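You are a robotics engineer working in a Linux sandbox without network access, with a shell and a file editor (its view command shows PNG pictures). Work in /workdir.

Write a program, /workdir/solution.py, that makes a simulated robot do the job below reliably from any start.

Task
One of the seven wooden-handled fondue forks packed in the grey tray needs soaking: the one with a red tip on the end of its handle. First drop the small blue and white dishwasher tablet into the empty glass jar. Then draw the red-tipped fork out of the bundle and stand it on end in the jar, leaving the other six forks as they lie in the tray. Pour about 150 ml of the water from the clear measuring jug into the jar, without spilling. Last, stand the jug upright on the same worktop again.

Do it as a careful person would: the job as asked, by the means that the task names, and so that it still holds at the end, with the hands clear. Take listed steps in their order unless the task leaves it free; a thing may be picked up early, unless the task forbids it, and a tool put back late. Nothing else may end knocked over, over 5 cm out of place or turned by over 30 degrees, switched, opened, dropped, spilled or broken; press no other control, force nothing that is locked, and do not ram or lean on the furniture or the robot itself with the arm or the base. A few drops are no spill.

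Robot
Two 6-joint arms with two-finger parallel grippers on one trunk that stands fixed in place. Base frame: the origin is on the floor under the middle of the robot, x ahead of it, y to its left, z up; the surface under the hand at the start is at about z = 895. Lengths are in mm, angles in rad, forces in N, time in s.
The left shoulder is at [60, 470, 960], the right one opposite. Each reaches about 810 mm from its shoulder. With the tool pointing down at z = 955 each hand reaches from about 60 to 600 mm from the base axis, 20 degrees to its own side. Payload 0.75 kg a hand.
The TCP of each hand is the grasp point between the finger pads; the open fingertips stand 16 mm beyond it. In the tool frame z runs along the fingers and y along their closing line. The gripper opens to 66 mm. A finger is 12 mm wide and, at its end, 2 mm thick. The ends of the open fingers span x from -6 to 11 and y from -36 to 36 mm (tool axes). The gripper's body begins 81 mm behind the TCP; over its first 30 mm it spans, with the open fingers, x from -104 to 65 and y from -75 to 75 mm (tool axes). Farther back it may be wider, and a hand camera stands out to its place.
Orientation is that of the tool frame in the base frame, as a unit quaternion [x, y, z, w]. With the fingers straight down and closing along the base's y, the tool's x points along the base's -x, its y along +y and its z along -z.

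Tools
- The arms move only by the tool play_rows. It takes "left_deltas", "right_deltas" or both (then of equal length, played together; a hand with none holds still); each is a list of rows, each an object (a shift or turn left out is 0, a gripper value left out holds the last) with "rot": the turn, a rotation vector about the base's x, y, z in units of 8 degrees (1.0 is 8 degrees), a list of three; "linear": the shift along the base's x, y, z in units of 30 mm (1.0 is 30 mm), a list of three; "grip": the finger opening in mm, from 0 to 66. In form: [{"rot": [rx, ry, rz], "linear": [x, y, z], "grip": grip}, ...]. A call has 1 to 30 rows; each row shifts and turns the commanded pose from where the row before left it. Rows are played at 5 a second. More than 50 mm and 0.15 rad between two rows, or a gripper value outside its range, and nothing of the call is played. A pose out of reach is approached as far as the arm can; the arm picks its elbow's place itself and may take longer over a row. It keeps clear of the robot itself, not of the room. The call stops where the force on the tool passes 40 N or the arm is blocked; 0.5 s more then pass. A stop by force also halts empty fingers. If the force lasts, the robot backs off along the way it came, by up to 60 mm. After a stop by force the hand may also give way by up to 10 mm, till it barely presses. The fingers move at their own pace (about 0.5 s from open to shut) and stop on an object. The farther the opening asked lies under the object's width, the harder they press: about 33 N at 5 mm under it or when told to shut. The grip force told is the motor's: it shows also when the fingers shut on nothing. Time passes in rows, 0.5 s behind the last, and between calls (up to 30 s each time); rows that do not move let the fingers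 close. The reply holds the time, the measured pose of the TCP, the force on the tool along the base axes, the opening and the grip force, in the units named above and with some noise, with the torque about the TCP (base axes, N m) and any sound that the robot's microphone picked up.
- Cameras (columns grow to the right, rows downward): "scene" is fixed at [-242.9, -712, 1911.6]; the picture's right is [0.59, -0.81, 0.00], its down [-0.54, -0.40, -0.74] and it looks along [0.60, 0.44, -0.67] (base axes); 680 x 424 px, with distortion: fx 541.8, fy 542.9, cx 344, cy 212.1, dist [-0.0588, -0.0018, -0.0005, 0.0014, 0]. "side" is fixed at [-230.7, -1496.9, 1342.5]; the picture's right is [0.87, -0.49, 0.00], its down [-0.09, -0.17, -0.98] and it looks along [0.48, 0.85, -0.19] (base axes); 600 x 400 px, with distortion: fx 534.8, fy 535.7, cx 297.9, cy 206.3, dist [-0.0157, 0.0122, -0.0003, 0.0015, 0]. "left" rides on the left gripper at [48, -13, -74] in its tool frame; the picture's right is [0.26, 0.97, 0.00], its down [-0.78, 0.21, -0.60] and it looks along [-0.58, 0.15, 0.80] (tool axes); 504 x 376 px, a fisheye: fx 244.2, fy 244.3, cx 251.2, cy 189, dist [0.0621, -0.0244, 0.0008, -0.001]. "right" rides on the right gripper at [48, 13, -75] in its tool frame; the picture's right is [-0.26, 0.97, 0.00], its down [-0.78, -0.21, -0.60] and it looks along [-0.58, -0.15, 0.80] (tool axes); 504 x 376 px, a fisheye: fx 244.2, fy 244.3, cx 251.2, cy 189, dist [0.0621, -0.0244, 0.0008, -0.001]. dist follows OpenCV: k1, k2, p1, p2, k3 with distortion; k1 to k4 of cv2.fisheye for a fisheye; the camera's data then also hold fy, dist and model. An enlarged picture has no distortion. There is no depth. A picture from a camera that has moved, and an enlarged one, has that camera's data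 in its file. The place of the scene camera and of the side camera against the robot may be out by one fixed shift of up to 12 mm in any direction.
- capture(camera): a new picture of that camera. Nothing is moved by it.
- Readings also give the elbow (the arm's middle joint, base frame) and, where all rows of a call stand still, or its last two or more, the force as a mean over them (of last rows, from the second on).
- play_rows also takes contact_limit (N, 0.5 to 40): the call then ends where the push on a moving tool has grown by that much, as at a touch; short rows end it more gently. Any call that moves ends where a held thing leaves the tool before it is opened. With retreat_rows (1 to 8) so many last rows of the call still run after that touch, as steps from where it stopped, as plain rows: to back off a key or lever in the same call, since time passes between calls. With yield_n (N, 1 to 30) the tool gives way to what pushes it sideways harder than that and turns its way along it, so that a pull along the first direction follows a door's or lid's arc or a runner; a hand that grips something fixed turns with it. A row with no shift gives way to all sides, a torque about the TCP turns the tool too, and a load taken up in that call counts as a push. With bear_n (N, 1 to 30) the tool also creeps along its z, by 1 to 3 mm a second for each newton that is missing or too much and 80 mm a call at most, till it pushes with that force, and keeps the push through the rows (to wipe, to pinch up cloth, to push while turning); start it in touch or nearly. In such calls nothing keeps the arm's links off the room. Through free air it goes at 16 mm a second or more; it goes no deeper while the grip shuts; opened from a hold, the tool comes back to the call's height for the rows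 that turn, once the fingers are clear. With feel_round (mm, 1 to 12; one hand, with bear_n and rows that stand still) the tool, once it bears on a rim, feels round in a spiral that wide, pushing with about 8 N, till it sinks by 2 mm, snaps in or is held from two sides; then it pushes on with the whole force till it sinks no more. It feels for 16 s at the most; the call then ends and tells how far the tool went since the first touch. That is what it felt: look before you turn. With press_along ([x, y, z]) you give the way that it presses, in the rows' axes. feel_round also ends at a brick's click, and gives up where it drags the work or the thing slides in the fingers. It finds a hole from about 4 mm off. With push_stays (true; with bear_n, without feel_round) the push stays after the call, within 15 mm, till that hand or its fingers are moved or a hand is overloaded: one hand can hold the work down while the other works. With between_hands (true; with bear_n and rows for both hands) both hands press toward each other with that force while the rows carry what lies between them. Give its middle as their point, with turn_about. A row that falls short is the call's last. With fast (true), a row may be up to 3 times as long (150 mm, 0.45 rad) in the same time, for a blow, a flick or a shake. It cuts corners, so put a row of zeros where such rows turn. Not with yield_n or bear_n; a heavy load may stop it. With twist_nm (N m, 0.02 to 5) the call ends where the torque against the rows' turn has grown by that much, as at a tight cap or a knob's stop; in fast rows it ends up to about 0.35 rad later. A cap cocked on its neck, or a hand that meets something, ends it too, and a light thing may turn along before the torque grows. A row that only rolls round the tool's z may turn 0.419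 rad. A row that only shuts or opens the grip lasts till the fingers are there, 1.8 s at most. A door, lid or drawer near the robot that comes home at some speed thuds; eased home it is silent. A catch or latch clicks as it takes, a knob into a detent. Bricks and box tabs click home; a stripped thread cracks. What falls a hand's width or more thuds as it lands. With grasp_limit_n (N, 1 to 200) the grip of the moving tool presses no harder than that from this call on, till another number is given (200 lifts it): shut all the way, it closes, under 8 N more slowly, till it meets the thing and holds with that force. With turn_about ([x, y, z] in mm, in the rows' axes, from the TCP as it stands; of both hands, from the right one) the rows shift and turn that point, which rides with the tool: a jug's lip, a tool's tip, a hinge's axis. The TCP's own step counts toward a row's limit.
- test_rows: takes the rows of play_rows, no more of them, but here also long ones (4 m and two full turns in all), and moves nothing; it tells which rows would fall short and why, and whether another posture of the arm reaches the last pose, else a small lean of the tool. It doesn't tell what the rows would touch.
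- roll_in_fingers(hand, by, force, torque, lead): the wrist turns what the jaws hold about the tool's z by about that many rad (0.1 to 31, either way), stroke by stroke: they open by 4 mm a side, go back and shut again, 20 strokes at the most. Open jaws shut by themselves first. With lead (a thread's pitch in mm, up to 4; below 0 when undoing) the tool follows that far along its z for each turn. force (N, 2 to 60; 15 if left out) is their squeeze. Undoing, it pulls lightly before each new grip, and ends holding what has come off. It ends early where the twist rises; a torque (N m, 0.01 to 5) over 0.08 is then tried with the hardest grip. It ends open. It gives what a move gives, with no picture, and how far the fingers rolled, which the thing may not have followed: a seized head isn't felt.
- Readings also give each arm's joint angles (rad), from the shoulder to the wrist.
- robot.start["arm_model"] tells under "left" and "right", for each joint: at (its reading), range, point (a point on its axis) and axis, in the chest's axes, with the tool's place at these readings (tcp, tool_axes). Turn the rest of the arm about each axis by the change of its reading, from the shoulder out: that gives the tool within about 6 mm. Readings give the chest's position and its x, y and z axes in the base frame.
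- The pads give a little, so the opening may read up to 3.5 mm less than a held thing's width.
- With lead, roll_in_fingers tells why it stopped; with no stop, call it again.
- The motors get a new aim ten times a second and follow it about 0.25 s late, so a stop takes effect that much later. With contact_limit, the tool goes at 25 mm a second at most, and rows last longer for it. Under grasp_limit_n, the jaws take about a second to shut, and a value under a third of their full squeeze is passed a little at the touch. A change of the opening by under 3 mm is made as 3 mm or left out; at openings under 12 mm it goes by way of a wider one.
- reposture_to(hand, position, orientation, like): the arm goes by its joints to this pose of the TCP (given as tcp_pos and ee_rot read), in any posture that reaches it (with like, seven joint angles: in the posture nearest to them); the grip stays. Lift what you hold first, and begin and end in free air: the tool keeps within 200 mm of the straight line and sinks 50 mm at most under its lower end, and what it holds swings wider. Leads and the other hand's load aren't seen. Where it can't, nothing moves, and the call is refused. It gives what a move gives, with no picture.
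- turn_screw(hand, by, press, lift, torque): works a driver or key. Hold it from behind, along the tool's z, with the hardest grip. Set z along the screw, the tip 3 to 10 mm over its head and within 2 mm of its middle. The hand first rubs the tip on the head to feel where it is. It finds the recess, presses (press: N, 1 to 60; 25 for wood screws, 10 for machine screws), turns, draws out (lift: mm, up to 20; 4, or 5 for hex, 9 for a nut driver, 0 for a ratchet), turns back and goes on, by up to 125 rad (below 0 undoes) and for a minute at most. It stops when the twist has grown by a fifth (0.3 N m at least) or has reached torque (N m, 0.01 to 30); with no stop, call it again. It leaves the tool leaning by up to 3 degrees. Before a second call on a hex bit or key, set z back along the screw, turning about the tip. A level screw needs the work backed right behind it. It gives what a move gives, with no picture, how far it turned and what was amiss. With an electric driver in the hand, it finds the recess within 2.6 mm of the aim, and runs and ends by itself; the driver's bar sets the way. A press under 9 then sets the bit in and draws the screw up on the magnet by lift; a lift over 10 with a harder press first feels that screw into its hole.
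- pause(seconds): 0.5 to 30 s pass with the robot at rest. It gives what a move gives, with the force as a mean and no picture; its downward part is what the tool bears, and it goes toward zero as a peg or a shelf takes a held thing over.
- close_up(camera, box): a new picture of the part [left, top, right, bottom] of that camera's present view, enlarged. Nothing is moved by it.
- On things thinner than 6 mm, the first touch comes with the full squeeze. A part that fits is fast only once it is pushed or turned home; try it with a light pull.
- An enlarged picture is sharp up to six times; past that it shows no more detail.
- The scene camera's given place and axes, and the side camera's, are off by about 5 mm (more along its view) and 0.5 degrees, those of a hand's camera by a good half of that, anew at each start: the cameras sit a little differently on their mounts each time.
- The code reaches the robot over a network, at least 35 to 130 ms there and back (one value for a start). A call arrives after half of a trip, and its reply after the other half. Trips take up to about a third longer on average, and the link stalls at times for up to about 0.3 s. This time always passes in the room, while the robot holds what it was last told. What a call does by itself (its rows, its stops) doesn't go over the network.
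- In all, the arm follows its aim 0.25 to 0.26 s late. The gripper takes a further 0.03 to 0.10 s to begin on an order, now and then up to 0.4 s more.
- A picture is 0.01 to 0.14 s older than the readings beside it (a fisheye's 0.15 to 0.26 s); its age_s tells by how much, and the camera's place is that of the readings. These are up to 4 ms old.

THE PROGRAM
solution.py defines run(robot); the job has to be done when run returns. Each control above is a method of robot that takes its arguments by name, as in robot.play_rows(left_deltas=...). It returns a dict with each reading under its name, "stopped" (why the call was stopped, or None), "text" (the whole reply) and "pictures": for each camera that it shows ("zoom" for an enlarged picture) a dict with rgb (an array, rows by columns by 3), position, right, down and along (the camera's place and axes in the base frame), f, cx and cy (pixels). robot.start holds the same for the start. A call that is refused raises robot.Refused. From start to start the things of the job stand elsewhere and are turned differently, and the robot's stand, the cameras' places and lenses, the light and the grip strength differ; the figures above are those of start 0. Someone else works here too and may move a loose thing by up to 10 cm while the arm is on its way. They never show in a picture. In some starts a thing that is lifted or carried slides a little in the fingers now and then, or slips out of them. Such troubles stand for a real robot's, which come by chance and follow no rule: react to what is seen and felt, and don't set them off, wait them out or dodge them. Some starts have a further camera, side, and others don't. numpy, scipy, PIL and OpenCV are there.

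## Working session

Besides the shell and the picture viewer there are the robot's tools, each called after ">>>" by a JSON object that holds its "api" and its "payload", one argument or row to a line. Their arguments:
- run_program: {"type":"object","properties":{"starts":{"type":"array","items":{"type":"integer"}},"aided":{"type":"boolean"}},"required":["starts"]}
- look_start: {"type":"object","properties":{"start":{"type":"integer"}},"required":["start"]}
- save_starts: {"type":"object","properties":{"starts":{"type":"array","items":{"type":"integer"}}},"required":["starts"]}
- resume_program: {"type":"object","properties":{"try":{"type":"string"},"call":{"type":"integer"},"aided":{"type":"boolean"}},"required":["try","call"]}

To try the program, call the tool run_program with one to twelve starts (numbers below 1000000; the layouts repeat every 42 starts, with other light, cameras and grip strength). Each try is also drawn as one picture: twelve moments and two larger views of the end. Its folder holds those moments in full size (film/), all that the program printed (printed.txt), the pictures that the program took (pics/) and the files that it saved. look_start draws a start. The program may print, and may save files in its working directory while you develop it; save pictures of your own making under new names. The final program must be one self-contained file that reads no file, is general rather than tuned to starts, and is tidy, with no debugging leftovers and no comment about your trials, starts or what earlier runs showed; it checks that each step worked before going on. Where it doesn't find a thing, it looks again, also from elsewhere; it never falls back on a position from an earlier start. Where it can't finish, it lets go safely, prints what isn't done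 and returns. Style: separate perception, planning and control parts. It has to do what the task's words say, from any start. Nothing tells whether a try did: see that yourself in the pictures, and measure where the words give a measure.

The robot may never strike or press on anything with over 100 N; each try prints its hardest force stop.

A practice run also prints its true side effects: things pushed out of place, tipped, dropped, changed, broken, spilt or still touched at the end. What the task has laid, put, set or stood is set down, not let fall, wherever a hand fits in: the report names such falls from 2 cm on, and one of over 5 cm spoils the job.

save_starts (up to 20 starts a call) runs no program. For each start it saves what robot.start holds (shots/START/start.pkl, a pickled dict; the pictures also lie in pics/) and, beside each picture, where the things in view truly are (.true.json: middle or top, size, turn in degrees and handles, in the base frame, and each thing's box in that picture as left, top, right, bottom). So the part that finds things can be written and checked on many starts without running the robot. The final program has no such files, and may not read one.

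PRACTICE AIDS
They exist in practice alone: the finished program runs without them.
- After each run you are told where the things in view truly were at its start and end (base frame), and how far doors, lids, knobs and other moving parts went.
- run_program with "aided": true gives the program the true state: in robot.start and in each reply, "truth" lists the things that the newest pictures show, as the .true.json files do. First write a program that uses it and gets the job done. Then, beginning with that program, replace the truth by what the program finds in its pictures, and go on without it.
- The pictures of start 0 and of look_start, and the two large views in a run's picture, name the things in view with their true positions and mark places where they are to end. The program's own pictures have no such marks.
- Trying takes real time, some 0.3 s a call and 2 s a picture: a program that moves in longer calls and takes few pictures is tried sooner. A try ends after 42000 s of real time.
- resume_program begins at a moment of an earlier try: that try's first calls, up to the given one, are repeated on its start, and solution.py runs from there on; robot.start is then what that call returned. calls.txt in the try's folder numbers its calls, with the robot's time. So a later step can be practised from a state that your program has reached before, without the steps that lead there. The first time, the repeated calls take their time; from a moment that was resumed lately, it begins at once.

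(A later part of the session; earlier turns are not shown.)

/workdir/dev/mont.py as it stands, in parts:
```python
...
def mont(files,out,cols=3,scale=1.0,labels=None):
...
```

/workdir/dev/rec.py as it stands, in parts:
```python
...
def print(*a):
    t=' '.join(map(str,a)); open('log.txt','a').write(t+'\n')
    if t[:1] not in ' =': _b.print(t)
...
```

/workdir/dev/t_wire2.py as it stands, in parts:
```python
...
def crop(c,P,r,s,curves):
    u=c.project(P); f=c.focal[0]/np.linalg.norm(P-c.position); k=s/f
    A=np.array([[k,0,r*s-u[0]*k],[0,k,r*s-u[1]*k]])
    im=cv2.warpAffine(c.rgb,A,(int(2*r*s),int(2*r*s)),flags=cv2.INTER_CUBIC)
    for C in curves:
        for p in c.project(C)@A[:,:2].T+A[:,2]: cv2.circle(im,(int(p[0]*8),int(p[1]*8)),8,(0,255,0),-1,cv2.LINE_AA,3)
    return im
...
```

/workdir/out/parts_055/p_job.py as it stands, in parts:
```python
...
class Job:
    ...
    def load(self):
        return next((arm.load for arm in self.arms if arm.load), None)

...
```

>>> {"api": "run_program", "payload": {
  "starts": [1324,1328,1334,1336,1339,1343]
}}

```text
start 1324: the program ran to its end; ended at 560 s after 331 calls; force stops 0; side effects: none; picture: runs/057_start1324/film.png
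truly, at the start (base frame, mm): dishwasher tablet middle [361.0, 48.0, 902.0], turned -144.0 degrees; empty jar middle [464.0, 48.0, 957.0], turned -101.0 degrees; fondue fork middle [320.0, -141.0, 916.0], turned -90.0 degrees; empty jar top [464.0, 48.0, 901.0], turned -101.0 degrees; measuring jug middle [505.0, -97.0, 965.0], turned -21.0 degrees; right worktop top [430.0, -400.0, 895.0], turned -90.0 degrees; fondue fork middle [299.0, -141.0, 916.0], turned -90.0 degrees; fondue fork middle [341.0, -141.0, 916.0], turned -90.0 degrees; tap spout middle [605.0, 540.0, 1033.0], turned to 0.0 degrees (shut -25.0, open 55.0); thermometer button middle [316.0, -732.0, 917.0], slid to -0.0 (shut 0.0, open 5.0); kettle switch middle [553.0, -588.0, 933.0], turned to 0.0 degrees (shut 0.0, open 14.0); kettle lid middle [651.0, -535.0, 1110.0], turned to -0.0 degrees (shut 0.0, open 82.0); probe thermometer middle [352.0, -831.0, 904.0], turned -160.0 degrees; kettle middle [650.0, -563.0, 1009.0], turned -90.0 degrees; fork tray middle [320.0, -144.0, 910.0], turned 0.0 degrees; kitchen tap lever middle [714.0, 502.0, 1085.0], turned to -0.0 degrees (shut 0.0, open 32.0)
truly, at the end (base frame, mm): empty jar middle [465.0, 52.0, 957.0], turned -105.0 degrees; fondue fork middle [483.0, 34.0, 1008.0], turned 134.0 degrees; empty jar top [465.0, 52.0, 901.0], turned -105.0 degrees; measuring jug middle [510.0, -112.0, 965.0], turned 20.0 degrees; right worktop top [430.0, -400.0, 895.0], turned -90.0 degrees; fondue fork middle [299.0, -141.0, 916.0], turned -90.0 degrees; fondue fork middle [341.0, -141.0, 916.0], turned -90.0 degrees; thermometer button middle [316.0, -732.0, 917.0], slid to -0.0 (shut 0.0, open 5.0); probe thermometer middle [352.0, -831.0,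 904.0], turned -160.0 degrees
truly, parts that move: tap spout turns from -25 (shut) to 55 (open) degrees: 0 at the start, 0 to 0 on the way, 0 at the end; thermometer button slides from 0 (shut) to 5 (open) mm: -0 at the start, -0 to -0 on the way, -0 at the end; kettle switch turns from 0 (shut) to 14 (open) degrees: 0 at the start, 0 to 0 on the way, 0 at the end; kettle lid turns from 0 (shut) to 82 (open) degrees: -0 at the start, -0 to -0 on the way, -0 at the end; kitchen tap lever turns from 0 (shut) to 32 (open) degrees: -0 at the start, -0 to -0 on the way, -0 at the end; cooker front left knob turns from 180 (shut) to 0 (open) degrees: 180 at the start, 180 to 180 on the way, 180 at the end; top cutlery drawer slides from 0 (shut) to 410 (open) mm: 0 at the start, 0 to 0 on the way, 0 at the end; soap pump slides from 0 (shut) to 12 (open) mm: -0 at the start, -0 to -0 on the way, -0 at the end
Done: the tablet and the fork are in the jar, with about 148 ml of water.

start 1328: the program ran to its end; ended at 687 s after 409 calls; force stops 0; side effects: none; picture: runs/057_start1328/film.png
truly, at the start (base frame, mm): dishwasher tablet middle [342.0, 48.0, 902.0], turned 106.0 degrees; empty jar middle [437.0, 44.0, 957.0], turned -154.0 degrees; fondue fork middle [370.0, -265.0, 916.0], turned -90.0 degrees; empty jar top [437.0, 44.0, 901.0], turned -154.0 degrees; measuring jug middle [560.0, -225.0, 965.0], turned 13.0 degrees; right worktop top [480.0, -300.0, 895.0], turned -90.0 degrees; fondue fork middle [349.0, -265.0, 916.0], turned -90.0 degrees; fondue fork middle [391.0, -265.0, 916.0], turned -90.0 degrees; thermometer button middle [366.0, -632.0, 917.0], slid to -0.0 (shut 0.0, open 5.0); probe thermometer middle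 [402.0, -731.0, 904.0], turned -160.0 degrees; fork tray middle [370.0, -268.0, 910.0], turned 0.0 degrees; fondue fork middle [307.0, -265.0, 916.0], turned -90.0 degrees; fondue fork middle [328.0, -265.0, 916.0], turned -90.0 degrees; fondue fork middle [412.0, -265.0, 916.0], turned -90.0 degrees; fondue fork middle [433.0, -265.0, 916.0], turned -90.0 degrees; kettle switch middle [603.0, -488.0, 933.0], turned to 0.0 degrees (shut 0.0, open 14.0)
truly, at the end (base frame, mm): dishwasher tablet middle [528.0, 36.0, 908.0], turned -48.0 degrees; empty jar middle [520.0, 46.0, 957.0], turned -153.0 degrees; fondue fork middle [504.0, 28.0, 1011.0], turned 57.0 degrees; empty jar top [520.0, 46.0, 901.0], turned -153.0 degrees; measuring jug middle [428.0, -54.0, 965.0], turned -77.0 degrees; right worktop top [480.0, -300.0, 895.0], turned -90.0 degrees; fondue fork middle [349.0, -264.0, 916.0], turned -90.0 degrees; fondue fork middle [392.0, -264.0, 916.0], turned -90.0 degrees; thermometer button middle [366.0, -632.0, 917.0], slid to -0.0 (shut 0.0, open 5.0); probe thermometer middle [402.0, -731.0, 904.0], turned -160.0 degrees; cooker front left knob middle [280.0, -920.0, 857.0], turned to 180.0 degrees (shut 180.0, open 0.0)
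truly, parts that move: thermometer button slides from 0 (shut) to 5 (open) mm: -0 at the start, -0 to -0 on the way, -0 at the end; kettle switch turns from 0 (shut) to 14 (open) degrees: 0 at the start, 0 to 0 on the way, 0 at the end; cooker front left knob turns from 180 (shut) to 0 (open) degrees: 180 at the start, 180 to 180 on the way, 180 at the end; tap spout turns from -25 (shut) to 55 (open) degrees: 0 at the start, 0 to 0 on the way, 0 at the end; kettle lid turns from 0 (shut) to 82 (open) degrees: -0 at the start, -0 to -0 on the way, -0 at the end; top cutlery drawer slides from 0 (shut) to 410 (open) mm: 0 at the start, 0 to 0 on the way, 0 at the end; compost bucket handle turns from 0 (shut) to 170 (open) degrees: -0 at the start, -0 to -0 on the way, -0 at the end; kitchen tap lever turns from 0 (shut) to 32 (open) degrees: -0 at the start, -0 to -0 on the way, -0 at the end
Done: the tablet and the fork are in the jar, with about 162 ml of water.

start 1334: the program ran to its end; ended at 681 s after 414 calls; force stops 0; side effects: none; picture: runs/057_start1334/film.png
truly, at the start (base frame, mm): dishwasher tablet middle [274.0, 105.0, 902.0], turned -25.0 degrees; empty jar middle [390.0, 138.0, 957.0], turned -90.0 degrees; fondue fork middle [320.0, -69.0, 916.0], turned -90.0 degrees; empty jar top [390.0, 138.0, 901.0], turned -90.0 degrees; measuring jug middle [487.0, -44.0, 965.0], turned -100.0 degrees; right worktop top [430.0, -400.0, 895.0], turned -90.0 degrees; fondue fork middle [299.0, -69.0, 916.0], turned -90.0 degrees; fondue fork middle [341.0, -69.0, 916.0], turned -90.0 degrees; tap spout middle [605.0, 540.0, 1033.0], turned to 0.0 degrees (shut -25.0, open 55.0); thermometer button middle [316.0, -732.0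, 917.0], slid to -0.0 (shut 0.0, open 5.0); kettle switch middle [553.0, -588.0, 933.0], turned to 0.0 degrees (shut 0.0, open 14.0); kettle lid middle [651.0, -535.0, 1110.0], turned to -0.0 degrees (shut 0.0, open 82.0); probe thermometer middle [352.0, -831.0, 904.0], turned -160.0 degrees; kettle middle [650.0, -563.0, 1009.0], turned -90.0 degrees; kitchen tap lever middle [714.0, 502.0, 1085.0], turned to -0.0 degrees (shut 0.0, open 32.0); top utensil drawer middle [445.0, -655.0, 796.0], slid to 0.0 (shut 0.0, open 410.0)
truly, at the end (base frame, mm): dishwasher tablet middle [390.0, 121.0, 908.0], turned 31.0 degrees; empty jar middle [393.0, 129.0, 957.0], turned -88.0 degrees; fondue fork middle [377.0, 146.0, 1012.0], turned -63.0 degrees; empty jar top [393.0, 129.0, 901.0], turned -88.0 degrees; measuring jug middle [505.0, -75.0, 965.0], turned 160.0 degrees; right worktop top [430.0, -400.0, 895.0], turned -90.0 degrees; fondue fork middle [298.0, -68.0, 916.0], turned -90.0 degrees; fondue fork middle [340.0, -68.0, 916.0], turned -90.0 degrees; thermometer button middle [316.0, -732.0, 917.0], slid to -0.0 (shut 0.0, open 5.0); probe thermometer middle [352.0, -831.0, 904.0], turned -160.0 degrees
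truly, parts that move: tap spout turns from -25 (shut) to 55 (open) degrees: 0 at the start, 0 to 0 on the way, 0 at the end; thermometer button slides from 0 (shut) to 5 (open) mm: -0 at the start, -0 to -0 on the way, -0 at the end; kettle switch turns from 0 (shut) to 14 (open) degrees: 0 at the start, 0 to 0 on the way, 0 at the end; kettle lid turns from 0 (shut) to 82 (open) degrees: -0 at the start, -0 to -0 on the way, -0 at the end; kitchen tap lever turns from 0 (shut) to 32 (open) degrees: -0 at the start, -0 to -0 on the way, -0 at the end; top utensil drawer slides from 0 (shut) to 410 (open) mm: 0 at the start, 0 to 0 on the way, 0 at the end; cooker front left knob turns from 180 (shut) to 0 (open) degrees: 180 at the start, 180 to 180 on the way, 180 at the end; top cutlery drawer slides from 0 (shut) to 410 (open) mm: 0 at the start, 0 to 0 on the way, 0 at the end
Done: the tablet and the fork are in the jar, with about 149 ml of water.

start 1336: the program ran to its end; ended at 797 s after 446 calls; force stops 0; side effects: none; picture: runs/057_start1336/film.png
truly, at the start (base frame, mm): dishwasher tablet middle [313.0, -5.0, 902.0], turned 115.0 degrees; empty jar middle [435.0, 25.0, 957.0], turned -8.0 degrees; fondue fork middle [320.0, -226.0, 916.0], turned -90.0 degrees; empty jar top [435.0, 25.0, 901.0], turned -8.0 degrees; measuring jug middle [543.0, -122.0, 965.0], turned 180.0 degrees; right worktop top [430.0, -250.0, 895.0], turned -90.0 degrees; fondue fork middle [299.0, -226.0, 916.0], turned -90.0 degrees; fondue fork middle [341.0, -226.0, 916.0], turned -90.0 degrees; thermometer button middle [316.0, -582.0, 917.0], slid to -0.0 (shut 0.0, open 5.0); probe thermometer middle [352.0, -681.0, 904.0], turned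 -160.0 degrees; kettle switch middle [553.0, -438.0, 933.0], turned to 0.0 degrees (shut 0.0, open 14.0); fork tray middle [320.0, -229.0, 910.0], turned 0.0 degrees; kettle lid middle [651.0, -385.0, 1110.0], turned to -0.0 degrees (shut 0.0, open 82.0); fondue fork middle [278.0, -226.0, 916.0], turned -90.0 degrees; fondue fork middle [257.0, -226.0, 916.0], turned -90.0 degrees; fondue fork middle [362.0, -226.0, 916.0], turned -90.0 degrees
truly, at the end (base frame, mm): dishwasher tablet middle [437.0, 10.0, 919.0], turned 110.0 degrees; empty jar middle [434.0, 25.0, 957.0], turned -8.0 degrees; fondue fork middle [459.0, 21.0, 1008.0], turned 172.0 degrees; empty jar top [434.0, 25.0, 901.0], turned -8.0 degrees; measuring jug middle [561.0, -155.0, 965.0], turned -2.0 degrees; right worktop top [430.0, -250.0, 895.0], turned -90.0 degrees; fondue fork middle [299.0, -226.0, 916.0], turned -90.0 degrees; fondue fork middle [342.0, -226.0, 916.0], turned -90.0 degrees; thermometer button middle [316.0, -582.0, 917.0], slid to -0.0 (shut 0.0, open 5.0); probe thermometer middle [352.0, -681.0, 904.0], turned -160.0 degrees; cooker front left knob middle [230.0, -870.0, 857.0], turned to 180.0 degrees (shut 180.0, open 0.0); cooker back left knob middle [230.0, -974.0, 857.0], turned to 180.0 degrees (shut 180.0, open 0.0)
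truly, parts that move: thermometer button slides from 0 (shut) to 5 (open) mm: -0 at the start, -0 to -0 on the way, -0 at the end; kettle switch turns from 0 (shut) to 14 (open) degrees: 0 at the start, 0 to 0 on the way, 0 at the end; kettle lid turns from 0 (shut) to 82 (open) degrees: -0 at the start, -0 to -0 on the way, -0 at the end; cooker front left knob turns from 180 (shut) to 0 (open) degrees: 180 at the start, 180 to 180 on the way, 180 at the end; tap spout turns from -25 (shut) to 55 (open) degrees: 0 at the start, 0 to 0 on the way, 0 at the end; cooker back left knob turns from 180 (shut) to 0 (open) degrees: 180 at the start, 180 to 180 on the way, 180 at the end; top cutlery drawer slides from 0 (shut) to 410 (open) mm: 0 at the start, 0 to 0 on the way, 0 at the end; compost bucket handle turns from 0 (shut) to 170 (open) degrees: -0 at the start, -0 to -0 on the way, -0 at the end
While dropping the tablet into the jar: the tablet has been moved.
Done: the tablet and the fork are in the jar, with about 144 ml of water.

start 1339: the program ran to its end; ended at 666 s after 408 calls; force stops 0; side effects: none; picture: runs/057_start1339/film.png
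truly, at the start (base frame, mm): dishwasher tablet middle [379.0, 125.0, 902.0], turned -30.0 degrees; empty jar middle [527.0, 147.0, 957.0], turned -108.0 degrees; fondue fork middle [370.0, -35.0, 916.0], turned -90.0 degrees; empty jar top [527.0, 147.0, 901.0], turned -108.0 degrees; measuring jug middle [544.0, -26.0, 965.0], turned 7.0 degrees; right worktop top [480.0, -350.0, 895.0], turned -90.0 degrees; fondue fork middle [349.0, -35.0, 916.0], turned -90.0 degrees; fondue fork middle [391.0, -35.0, 916.0], turned -90.0 degrees; thermometer button middle [366.0, -682.0, 917.0], slid to -0.0 (shut 0.0, open 5.0); probe thermometer middle [402.0, -781.0, 904.0], turned -160.0 degrees; kettle switch middle [603.0, -538.0, 933.0], turned to 0.0 degrees (shut 0.0, open 14.0); tap spout middle [655.0, 590.0, 1033.0], turned to 0.0 degrees (shut -25.0, open 55.0); kettle lid middle [701.0, -485.0, 1110.0], turned to -0.0 degrees (shut 0.0, open 82.0); top utensil drawer middle [495.0, -605.0, 796.0], slid to 0.0 (shut 0.0, open 410.0); kettle middle [700.0, -513.0, 1009.0], turned -90.0 degrees
truly, at the end (base frame, mm): empty jar middle [527.0, 147.0, 957.0], turned -108.0 degrees; fondue fork middle [549.0, 124.0, 1018.0], turned 133.0 degrees; empty jar top [527.0, 147.0, 901.0], turned -108.0 degrees; measuring jug middle [380.0, 176.0, 965.0], turned -55.0 degrees; right worktop top [480.0, -350.0, 895.0], turned -90.0 degrees; fondue fork middle [348.0, -35.0, 916.0], turned -90.0 degrees; fondue fork middle [391.0, -35.0, 916.0], turned -90.0 degrees; thermometer button middle [366.0, -682.0, 917.0], slid to -0.0 (shut 0.0, open 5.0); probe thermometer middle [402.0, -781.0, 904.0], turned -160.0 degrees; cooker front left knob middle [280.0, -970.0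, 857.0], turned to 180.0 degrees (shut 180.0, open 0.0)
truly, parts that move: thermometer button slides from 0 (shut) to 5 (open) mm: -0 at the start, -0 to -0 on the way, -0 at the end; kettle switch turns from 0 (shut) to 14 (open) degrees: 0 at the start, 0 to 0 on the way, 0 at the end; tap spout turns from -25 (shut) to 55 (open) degrees: 0 at the start, 0 to 0 on the way, 0 at the end; kettle lid turns from 0 (shut) to 82 (open) degrees: -0 at the start, -0 to -0 on the way, -0 at the end; top utensil drawer slides from 0 (shut) to 410 (open) mm: 0 at the start, 0 to 0 on the way, 0 at the end; cooker front left knob turns from 180 (shut) to 0 (open) degrees: 180 at the start, 180 to 180 on the way, 180 at the end; top cutlery drawer slides from 0 (shut) to 410 (open) mm: 0 at the start, 0 to 0 on the way, 0 at the end; kitchen tap lever turns from 0 (shut) to 32 (open) degrees: -0 at the start, -0 to -0 on the way, -0 at the end
Done: the tablet and the fork are in the jar, with about 154 ml of water.

start 1343: the program ran to its end; ended at 722 s after 395 calls; force stops 0; side effects: none; picture: runs/057_start1343/film.png
truly, at the start (base frame, mm): dishwasher tablet middle [368.0, 141.0, 902.0], turned -159.0 degrees; empty jar middle [422.0, 269.0, 957.0], turned -48.0 degrees; fondue fork middle [320.0, -80.0, 916.0], turned -90.0 degrees; empty jar top [422.0, 269.0, 901.0], turned -48.0 degrees; measuring jug middle [485.0, -202.0, 965.0], turned 100.0 degrees; right worktop top [430.0, -200.0, 895.0], turned -90.0 degrees; fondue fork middle [299.0, -80.0, 916.0], turned -90.0 degrees; fondue fork middle [341.0, -80.0, 916.0], turned -90.0 degrees; thermometer button middle [316.0, -532.0, 917.0], slid to -0.0 (shut 0.0, open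 5.0); probe thermometer middle [352.0, -631.0, 904.0], turned -160.0 degrees; kettle switch middle [553.0, -388.0, 933.0], turned to 0.0 degrees (shut 0.0, open 14.0); kettle lid middle [651.0, -335.0, 1110.0], turned to -0.0 degrees (shut 0.0, open 82.0); top utensil drawer middle [445.0, -455.0, 796.0], slid to 0.0 (shut 0.0, open 410.0); kettle middle [650.0, -363.0, 1009.0], turned -90.0 degrees; tap spout middle [605.0, 740.0, 1033.0], turned to 0.0 degrees (shut -25.0, open 55.0); compost bucket middle [655.0, 315.0, 963.0], turned -90.0 degrees
truly, at the end (base frame, mm): dishwasher tablet middle [421.0, 267.0, 908.0], turned -115.0 degrees; empty jar middle [422.0, 269.0, 957.0], turned -48.0 degrees; fondue fork middle [446.0, 275.0, 1008.0], turned -166.0 degrees; empty jar top [422.0, 269.0, 901.0], turned -48.0 degrees; measuring jug middle [463.0, -84.0, 965.0], turned -17.0 degrees; right worktop top [430.0, -200.0, 895.0], turned -90.0 degrees; fondue fork middle [297.0, -81.0, 916.0], turned -90.0 degrees; fondue fork middle [341.0, -80.0, 916.0], turned -90.0 degrees; thermometer button middle [316.0, -532.0, 917.0], slid to -0.0 (shut 0.0, open 5.0); probe thermometer middle [352.0, -631.0, 904.0], turned -160.0 degrees; cooker front left knob middle [230.0, -820.0, 857.0], turned to 180.0 degrees (shut 180.0, open 0.0); cooker back left knob middle [230.0, -924.0, 857.0], turned to 180.0 degrees (shut 180.0, open 0.0)
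truly, parts that move: thermometer button slides from 0 (shut) to 5 (open) mm: -0 at the start, -0 to -0 on the way, -0 at the end; kettle switch turns from 0 (shut) to 14 (open) degrees: 0 at the start, 0 to 0 on the way, 0 at the end; kettle lid turns from 0 (shut) to 82 (open) degrees: -0 at the start, -0 to -0 on the way, -0 at the end; top utensil drawer slides from 0 (shut) to 410 (open) mm: 0 at the start, 0 to 0 on the way, 0 at the end; tap spout turns from -25 (shut) to 55 (open) degrees: 0 at the start, 0 to 0 on the way, 0 at the end; cooker front left knob turns from 180 (shut) to 0 (open) degrees: 180 at the start, 180 to 180 on the way, 180 at the end; cooker back left knob turns from 180 (shut) to 0 (open) degrees: 180 at the start, 180 to 180 on the way, 180 at the end; top cutlery drawer slides from 0 (shut) to 410 (open) mm: 0 at the start, 0 to 0 on the way, 0 at the end
Done: the tablet and the fork are in the jar, with about 149 ml of water.
```

View /workdir/runs/057_start1328/film.png

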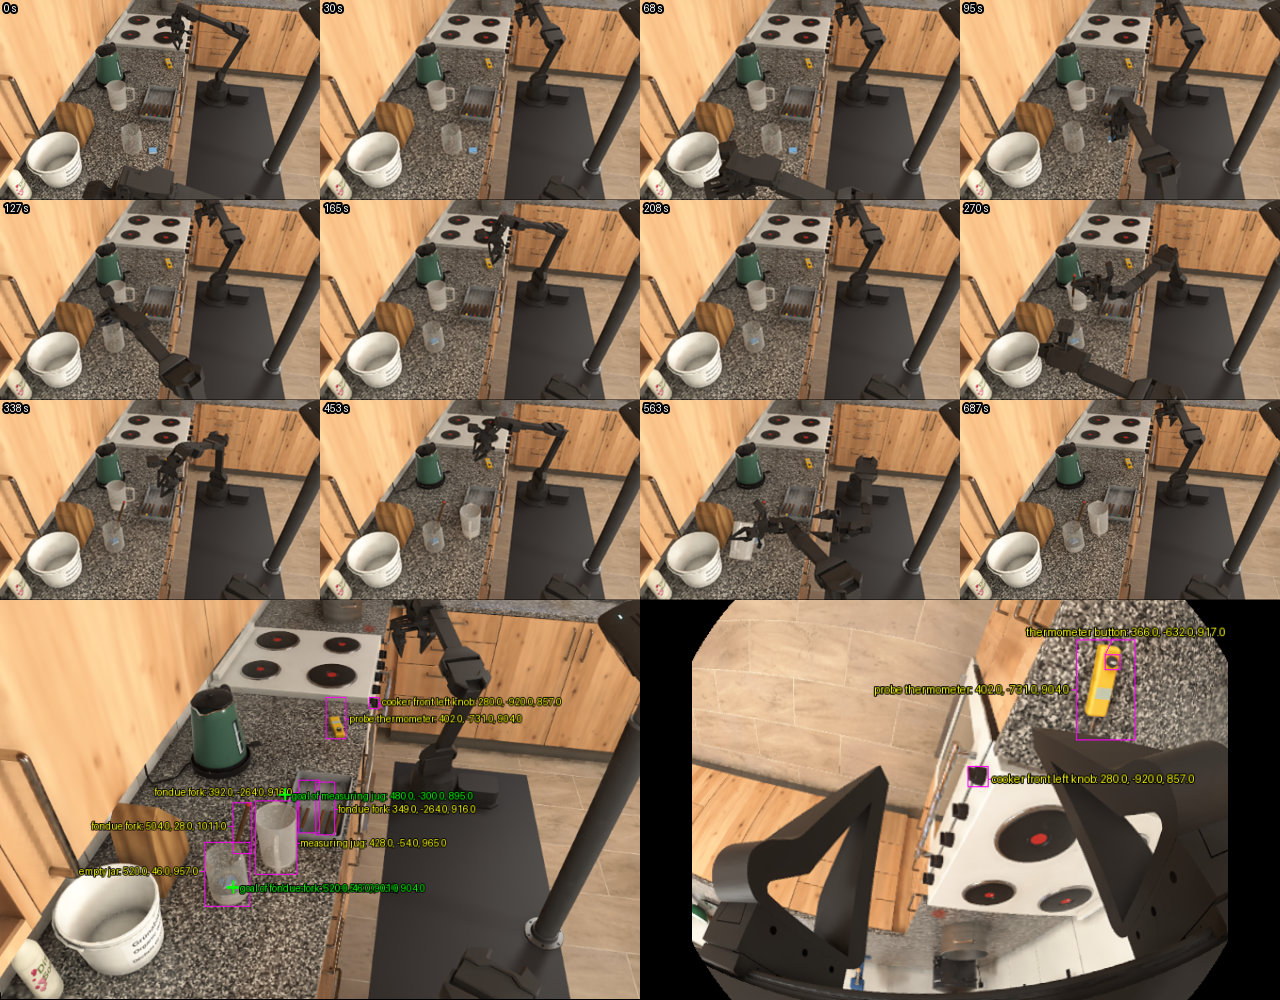

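```bash
cd /workdir
cat dev/mont.py; ls runs/057_start1328/film; ls runs/057_start1328/pics | grep png | tr '\n' ' '
```

```text
import sys,numpy as np
from PIL import Image,ImageDraw
def mont(files,out,cols=3,scale=1.0,labels=None):
    ims=[Image.open(f).convert('RGB') if isinstance(f,str) else Image.fromarray(np.clip(f,0,255).astype(np.uint8)) for f in files]
    ims=[i.resize((int(i.width*scale),int(i.height*scale)),Image.LANCZOS) for i in ims]
    w=max(i.width for i in ims);h=max(i.height for i in ims)
    rows=(len(ims)+cols-1)//cols
    M=Image.new('RGB',(w*cols,h*rows))
    for k,i in enumerate(ims):
        d=ImageDraw.Draw(i); 
        l=labels[k] if labels else (files[k][-40:] if isinstance(files[k],str) else str(k))
        d.rectangle([0,0,6*len(l)+4,12],fill=(0,0,0)); d.text((2,0),l,fill=(255,255,0))
        M.paste(i,((k%cols)*w,(k//cols)*h))
    M.save(out)
if __name__=='__main__':
    mont(sys.argv[4:],sys.argv[1],int(sys.argv[2]),float(sys.argv[3]))
00_0s.png
01_30s.png
02_68s.png
03_95s.png
04_127s.png
05_165s.png
06_208s.png
07_270s.png
08_338s.png
09_453s.png
10_563s.png
11_687s.png
000_left.png 000_right.png 000_scene.png 000_side.png 004_zoom.png 005_zoom.png 006_zoom.png 007_zoom.png 010_right.png 012_right.png 015_right.png 017_right.png 021_left.png 024_left.png 026_left.png 029_left.png 038_left.png 039_zoom.png 047_left.png 048_zoom.png 065_right.png 066_zoom.png 067_zoom.png 076_right.png 077_zoom.png 078_zoom.png 084_right.png 085_zoom.png 086_zoom.png 090_right.png 091_zoom.png 096_zoom.png 097_zoom.png 098_zoom.png 099_zoom.png 103_right.png 106_right.png 110_right.png 113_right.png 118_left.png 121_left.png 125_left.png 128_left.png 134_right.png 135_zoom.png 142_right.png 143_zoom.png 155_right.png 156_zoom.png 166_right.png 167_zoom.png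 169_left.png 170_zoom.png 172_left.png 173_zoom.png 174_zoom.png 178_right.png 179_zoom.png 181_left.png 182_zoom.png 205_left.png 207_zoom.png 208_zoom.png 209_zoom.png 210_zoom.png 213_right.png 216_right.png 220_right.png 223_right.png 227_left.png 231_left.png 234_left.png 237_left.png 242_right.png 243_zoom.png 244_zoom.png 250_right.png 251_zoom.png 252_zoom.png 262_right.png 263_zoom.png 264_zoom.png 268_right.png 269_zoom.png 270_zoom.png 286_zoom.png 287_zoom.png 288_zoom.png 289_zoom.png 292_right.png 296_right.png 299_right.png 302_right.png 306_left.png 310_left.png 313_left.png 316_left.png 322_left.png 323_zoom.png 324_zoom.png 331_left.png 332_zoom.png 333_zoom.png 342_left.png 343_zoom.png 344_zoom.png 351_right.png 352_zoom.png 353_zoom.png 355_right.png 356_zoom.png 357_zoom.png 362_right.png 363_zoom.png 364_zoom.png 369_right.png 370_zoom.png 371_zoom.png 375_right.png 376_zoom.png 377_zoom.png 379_right.png 380_zoom.png 381_zoom.png 388_right.png 389_zoom.png 390_zoom.png 393_right.png 394_zoom.png 395_zoom.png 402_left.png 403_zoom.png 404_zoom.png 424_zoom.png 425_zoom.png 426_zoom.png 427_zoom.png 430_right.png 433_right.png 436_right.png 439_right.png 444_left.png 447_left.png 450_left.png 453_left.png # Notes (dev only)
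```

```bash
cd /workdir && export OMP_NUM_THREADS=1 && cat > /tmp/ends.py <<'EOF'
import glob,sys
sys.path.insert(0,'dev')
from mont import mont
from PIL import Image
import numpy as np
runs=sorted(glob.glob('runs/056_*'))+sorted(glob.glob('runs/057_*'))
ims=[np.array(Image.open(r+'/film.png').convert('RGB').crop((0,600,640,1000))) for r in runs]
mont(ims[:6],'out/ends_056.png',2,1.0,[r[5:] for r in runs[:6]])
mont(ims[6:],'out/ends_057.png',2,1.0,[r[5:] for r in runs[6:]])
EOF
python3 /tmp/ends.py; grep -n "def jar_water\|def water_\|def .*depth\|def .*level\|BORE" solution.py
```

```text
262:    def on_level(self, pixels, z):
300:def edge_evidence(camera, ends, offsets, depth):
322:def fit_outline(outline, cameras, start, spread, reaches, depth=3.0):
579:JAR_HEIGHT, JAR_FLOOR, JAR_BORE, JAR_MOUTH = 125.0, 6.0, 40.0, 35.0
666:def bar_edges(shape, poses, camera, depth):
680:def fit_thing(shape, T, cameras, shift, turn, reaches, depth=3.0, about=(0, 0, 0)):
1029:def jug_volume(level):
1049:def jug_levels(jug, cameras):
1070:        if camera.shows(apply(jar, facing_arc(eye, JAR_BORE, 20, 45 * DEG).mean(1))).all():
1071:            wall = wall_picture(camera, jar, lambda h: np.full_like(h, JAR_BORE), heights, 45 * DEG)
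1078:    return (np.pi * JAR_BORE ** 2 * depth - TABLET_SIZE.prod()) / 1000 if contrast > 0.008 else None
```

View /workdir/out/ends_056.png

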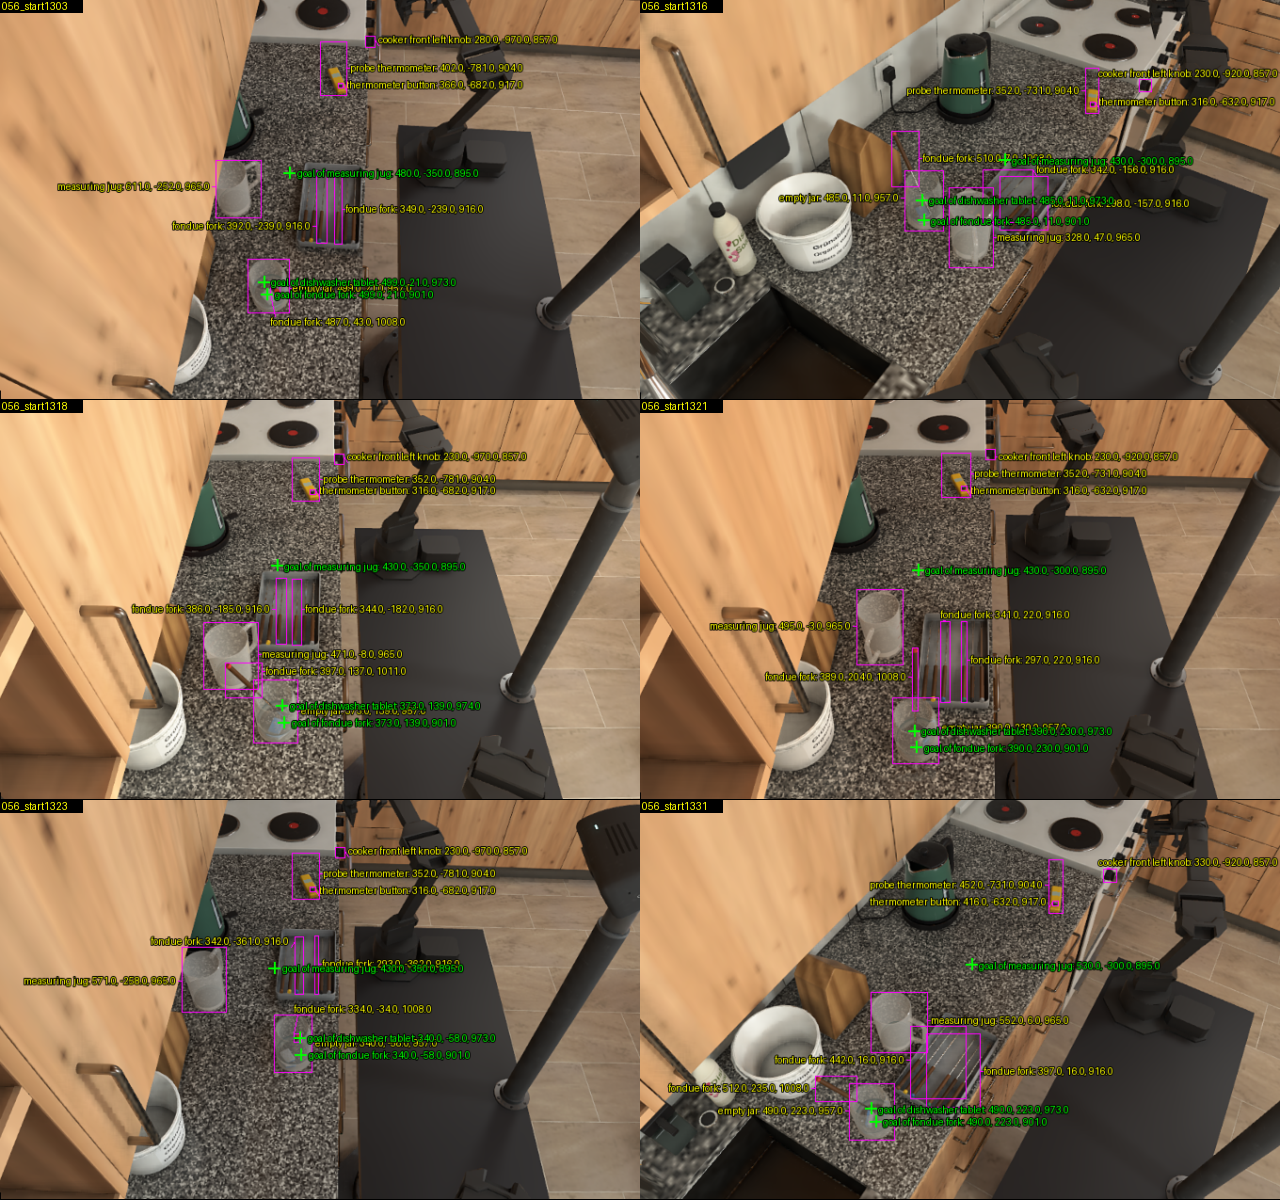

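View /workdir/out/ends_057.png

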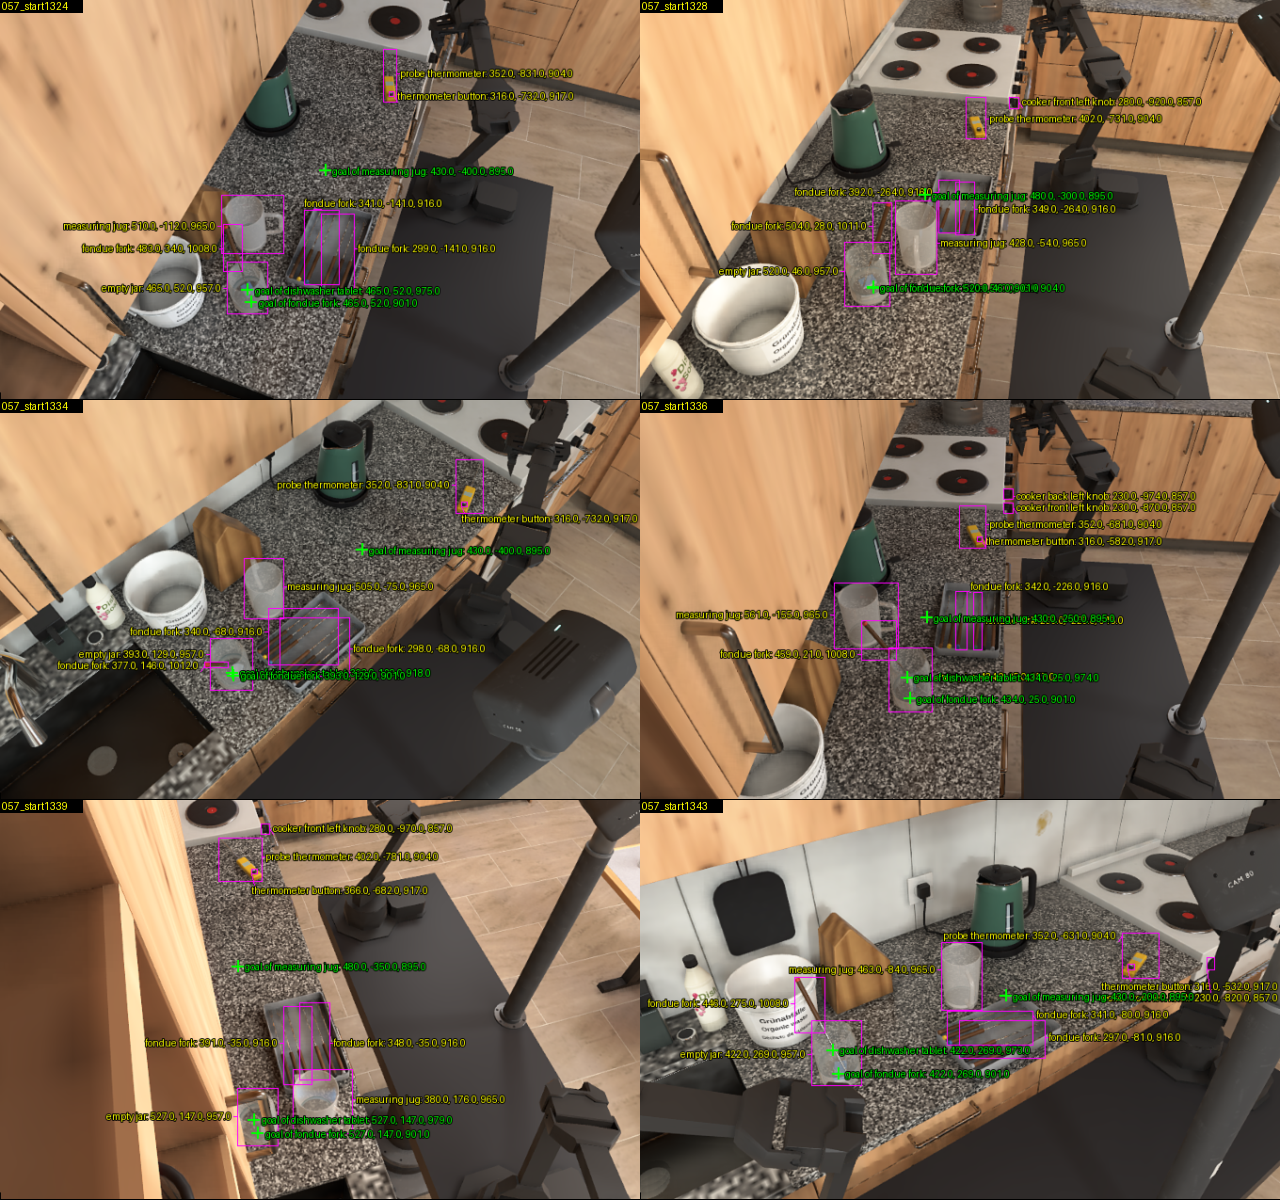

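```bash
cd /workdir && export OMP_NUM_THREADS=1 && cat runs/057_start1328/pics/394_zoom.json; echo; cat > /tmp/jars.py <<'EOF'
import glob,sys,json,os
sys.path.insert(0,'dev')
from mont import mont
from PIL import Image
import numpy as np
jar={1303:(499,21),1316:(485,11),1318:(373,139),1321:(390,230),1323:(340,-58),1331:(490,223),1324:(465,52),1328:(520,46),1334:(393,129),1336:(434,25),1339:(527,147),1343:(422,269)}
runs=sorted(glob.glob('runs/056_*'))+sorted(glob.glob('runs/057_*'))
files=[];labs=[]
for r in runs:
    s=int(r.split('start')[1]); c=np.array([*jar[s],950.])
    best=None
    for f in sorted(glob.glob(r+'/pics/*_zoom.json')):
        j=json.load(open(f))
        p=np.array(j['position']); a=np.array(j['along']); d=c-p; n=np.linalg.norm(d)
        if n<520 and d@a/n>np.cos(np.radians(9)): best=f
    files.append(best[:-5]+'.png'); labs.append(f'{s} {os.path.basename(best)[:3]}')
print(labs)
ims=[np.array(Image.open(f).convert('RGB').resize((420,420*Image.open(f).height//Image.open(f).width))) for f in files]
mont(ims,'out/jars_final.png',4,1.0,labs)
EOF
python3 /tmp/jars.py
```

```text
{"position": [182.3, 50.4, 1141.5], "right": [-0.0008, -1.0, 0.0047], "down": [-0.7118, -0.0027, -0.7024], "along": [0.7024, -0.004, -0.7118], "f": 546.2, "cx": 564.2, "cy": 629.1, "age_s": 0.179}Traceback (most recent call last):
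  File "/tmp/jars.py", line 16, in <module>
    files.append(best[:-5]+'.png'); labs.append(f'{s} {os.path.basename(best)[:3]}')
                 ~~~~^^^^^
TypeError: 'NoneType' object is not subscriptable
```

View /workdir/out/jars_final.png

```text
The path /workdir/out/jars_final.png does not exist. Please provide a valid path.
```

```bash
cd /workdir && export OMP_NUM_THREADS=1 && cat > /tmp/jars.py <<'EOF'
import glob,sys,json,os
sys.path.insert(0,'dev')
from mont import mont
from PIL import Image
import numpy as np
jar={1303:(499,21),1316:(485,11),1318:(373,139),1321:(390,230),1323:(340,-58),1331:(490,223),1324:(465,52),1328:(520,46),1334:(393,129),1336:(434,25),1339:(527,147),1343:(422,269)}
runs=sorted(glob.glob('runs/056_*'))+sorted(glob.glob('runs/057_*'))
ims=[];labs=[]
for r in runs:
    s=int(r.split('start')[1]); c=np.array([*jar[s],950.])
    best=None
    for f in sorted(glob.glob(r+'/pics/*_zoom.json')):
        j=json.load(open(f))
        p=np.array(j['position']); d=c-p; n=np.linalg.norm(d)
        z=d@np.array(j['along'])
        if z<=0 or n>560: continue
        u=j['cx']+j['f']*(d@np.array(j['right']))/z; v=j['cy']+j['f']*(d@np.array(j['down']))/z
        w,h=Image.open(f[:-5]+'.png').size
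        if abs(u-w/2)<0.25*w and abs(v-h/2)<0.25*h: best=(f,n)
    f,n=best
    im=Image.open(f[:-5]+'.png').convert('RGB'); k=400/max(im.size)
    ims.append(np.array(im.resize((int(im.width*k),int(im.height*k)),Image.LANCZOS))); labs.append(f'{s} {os.path.basename(f)[:3]} d={n:.0f}')
print(labs)
mont(ims,'out/jars_final.png',4,1.0,labs)
EOF
python3 /tmp/jars.py
```

```text
['1303 442 d=324', '1316 427 d=311', '1318 380 d=317', '1321 426 d=420', '1323 384 d=323', '1331 397 d=393', '1324 323 d=282', '1328 403 d=214', '1334 379 d=323', '1336 444 d=273', '1339 378 d=384', '1343 378 d=330']
```

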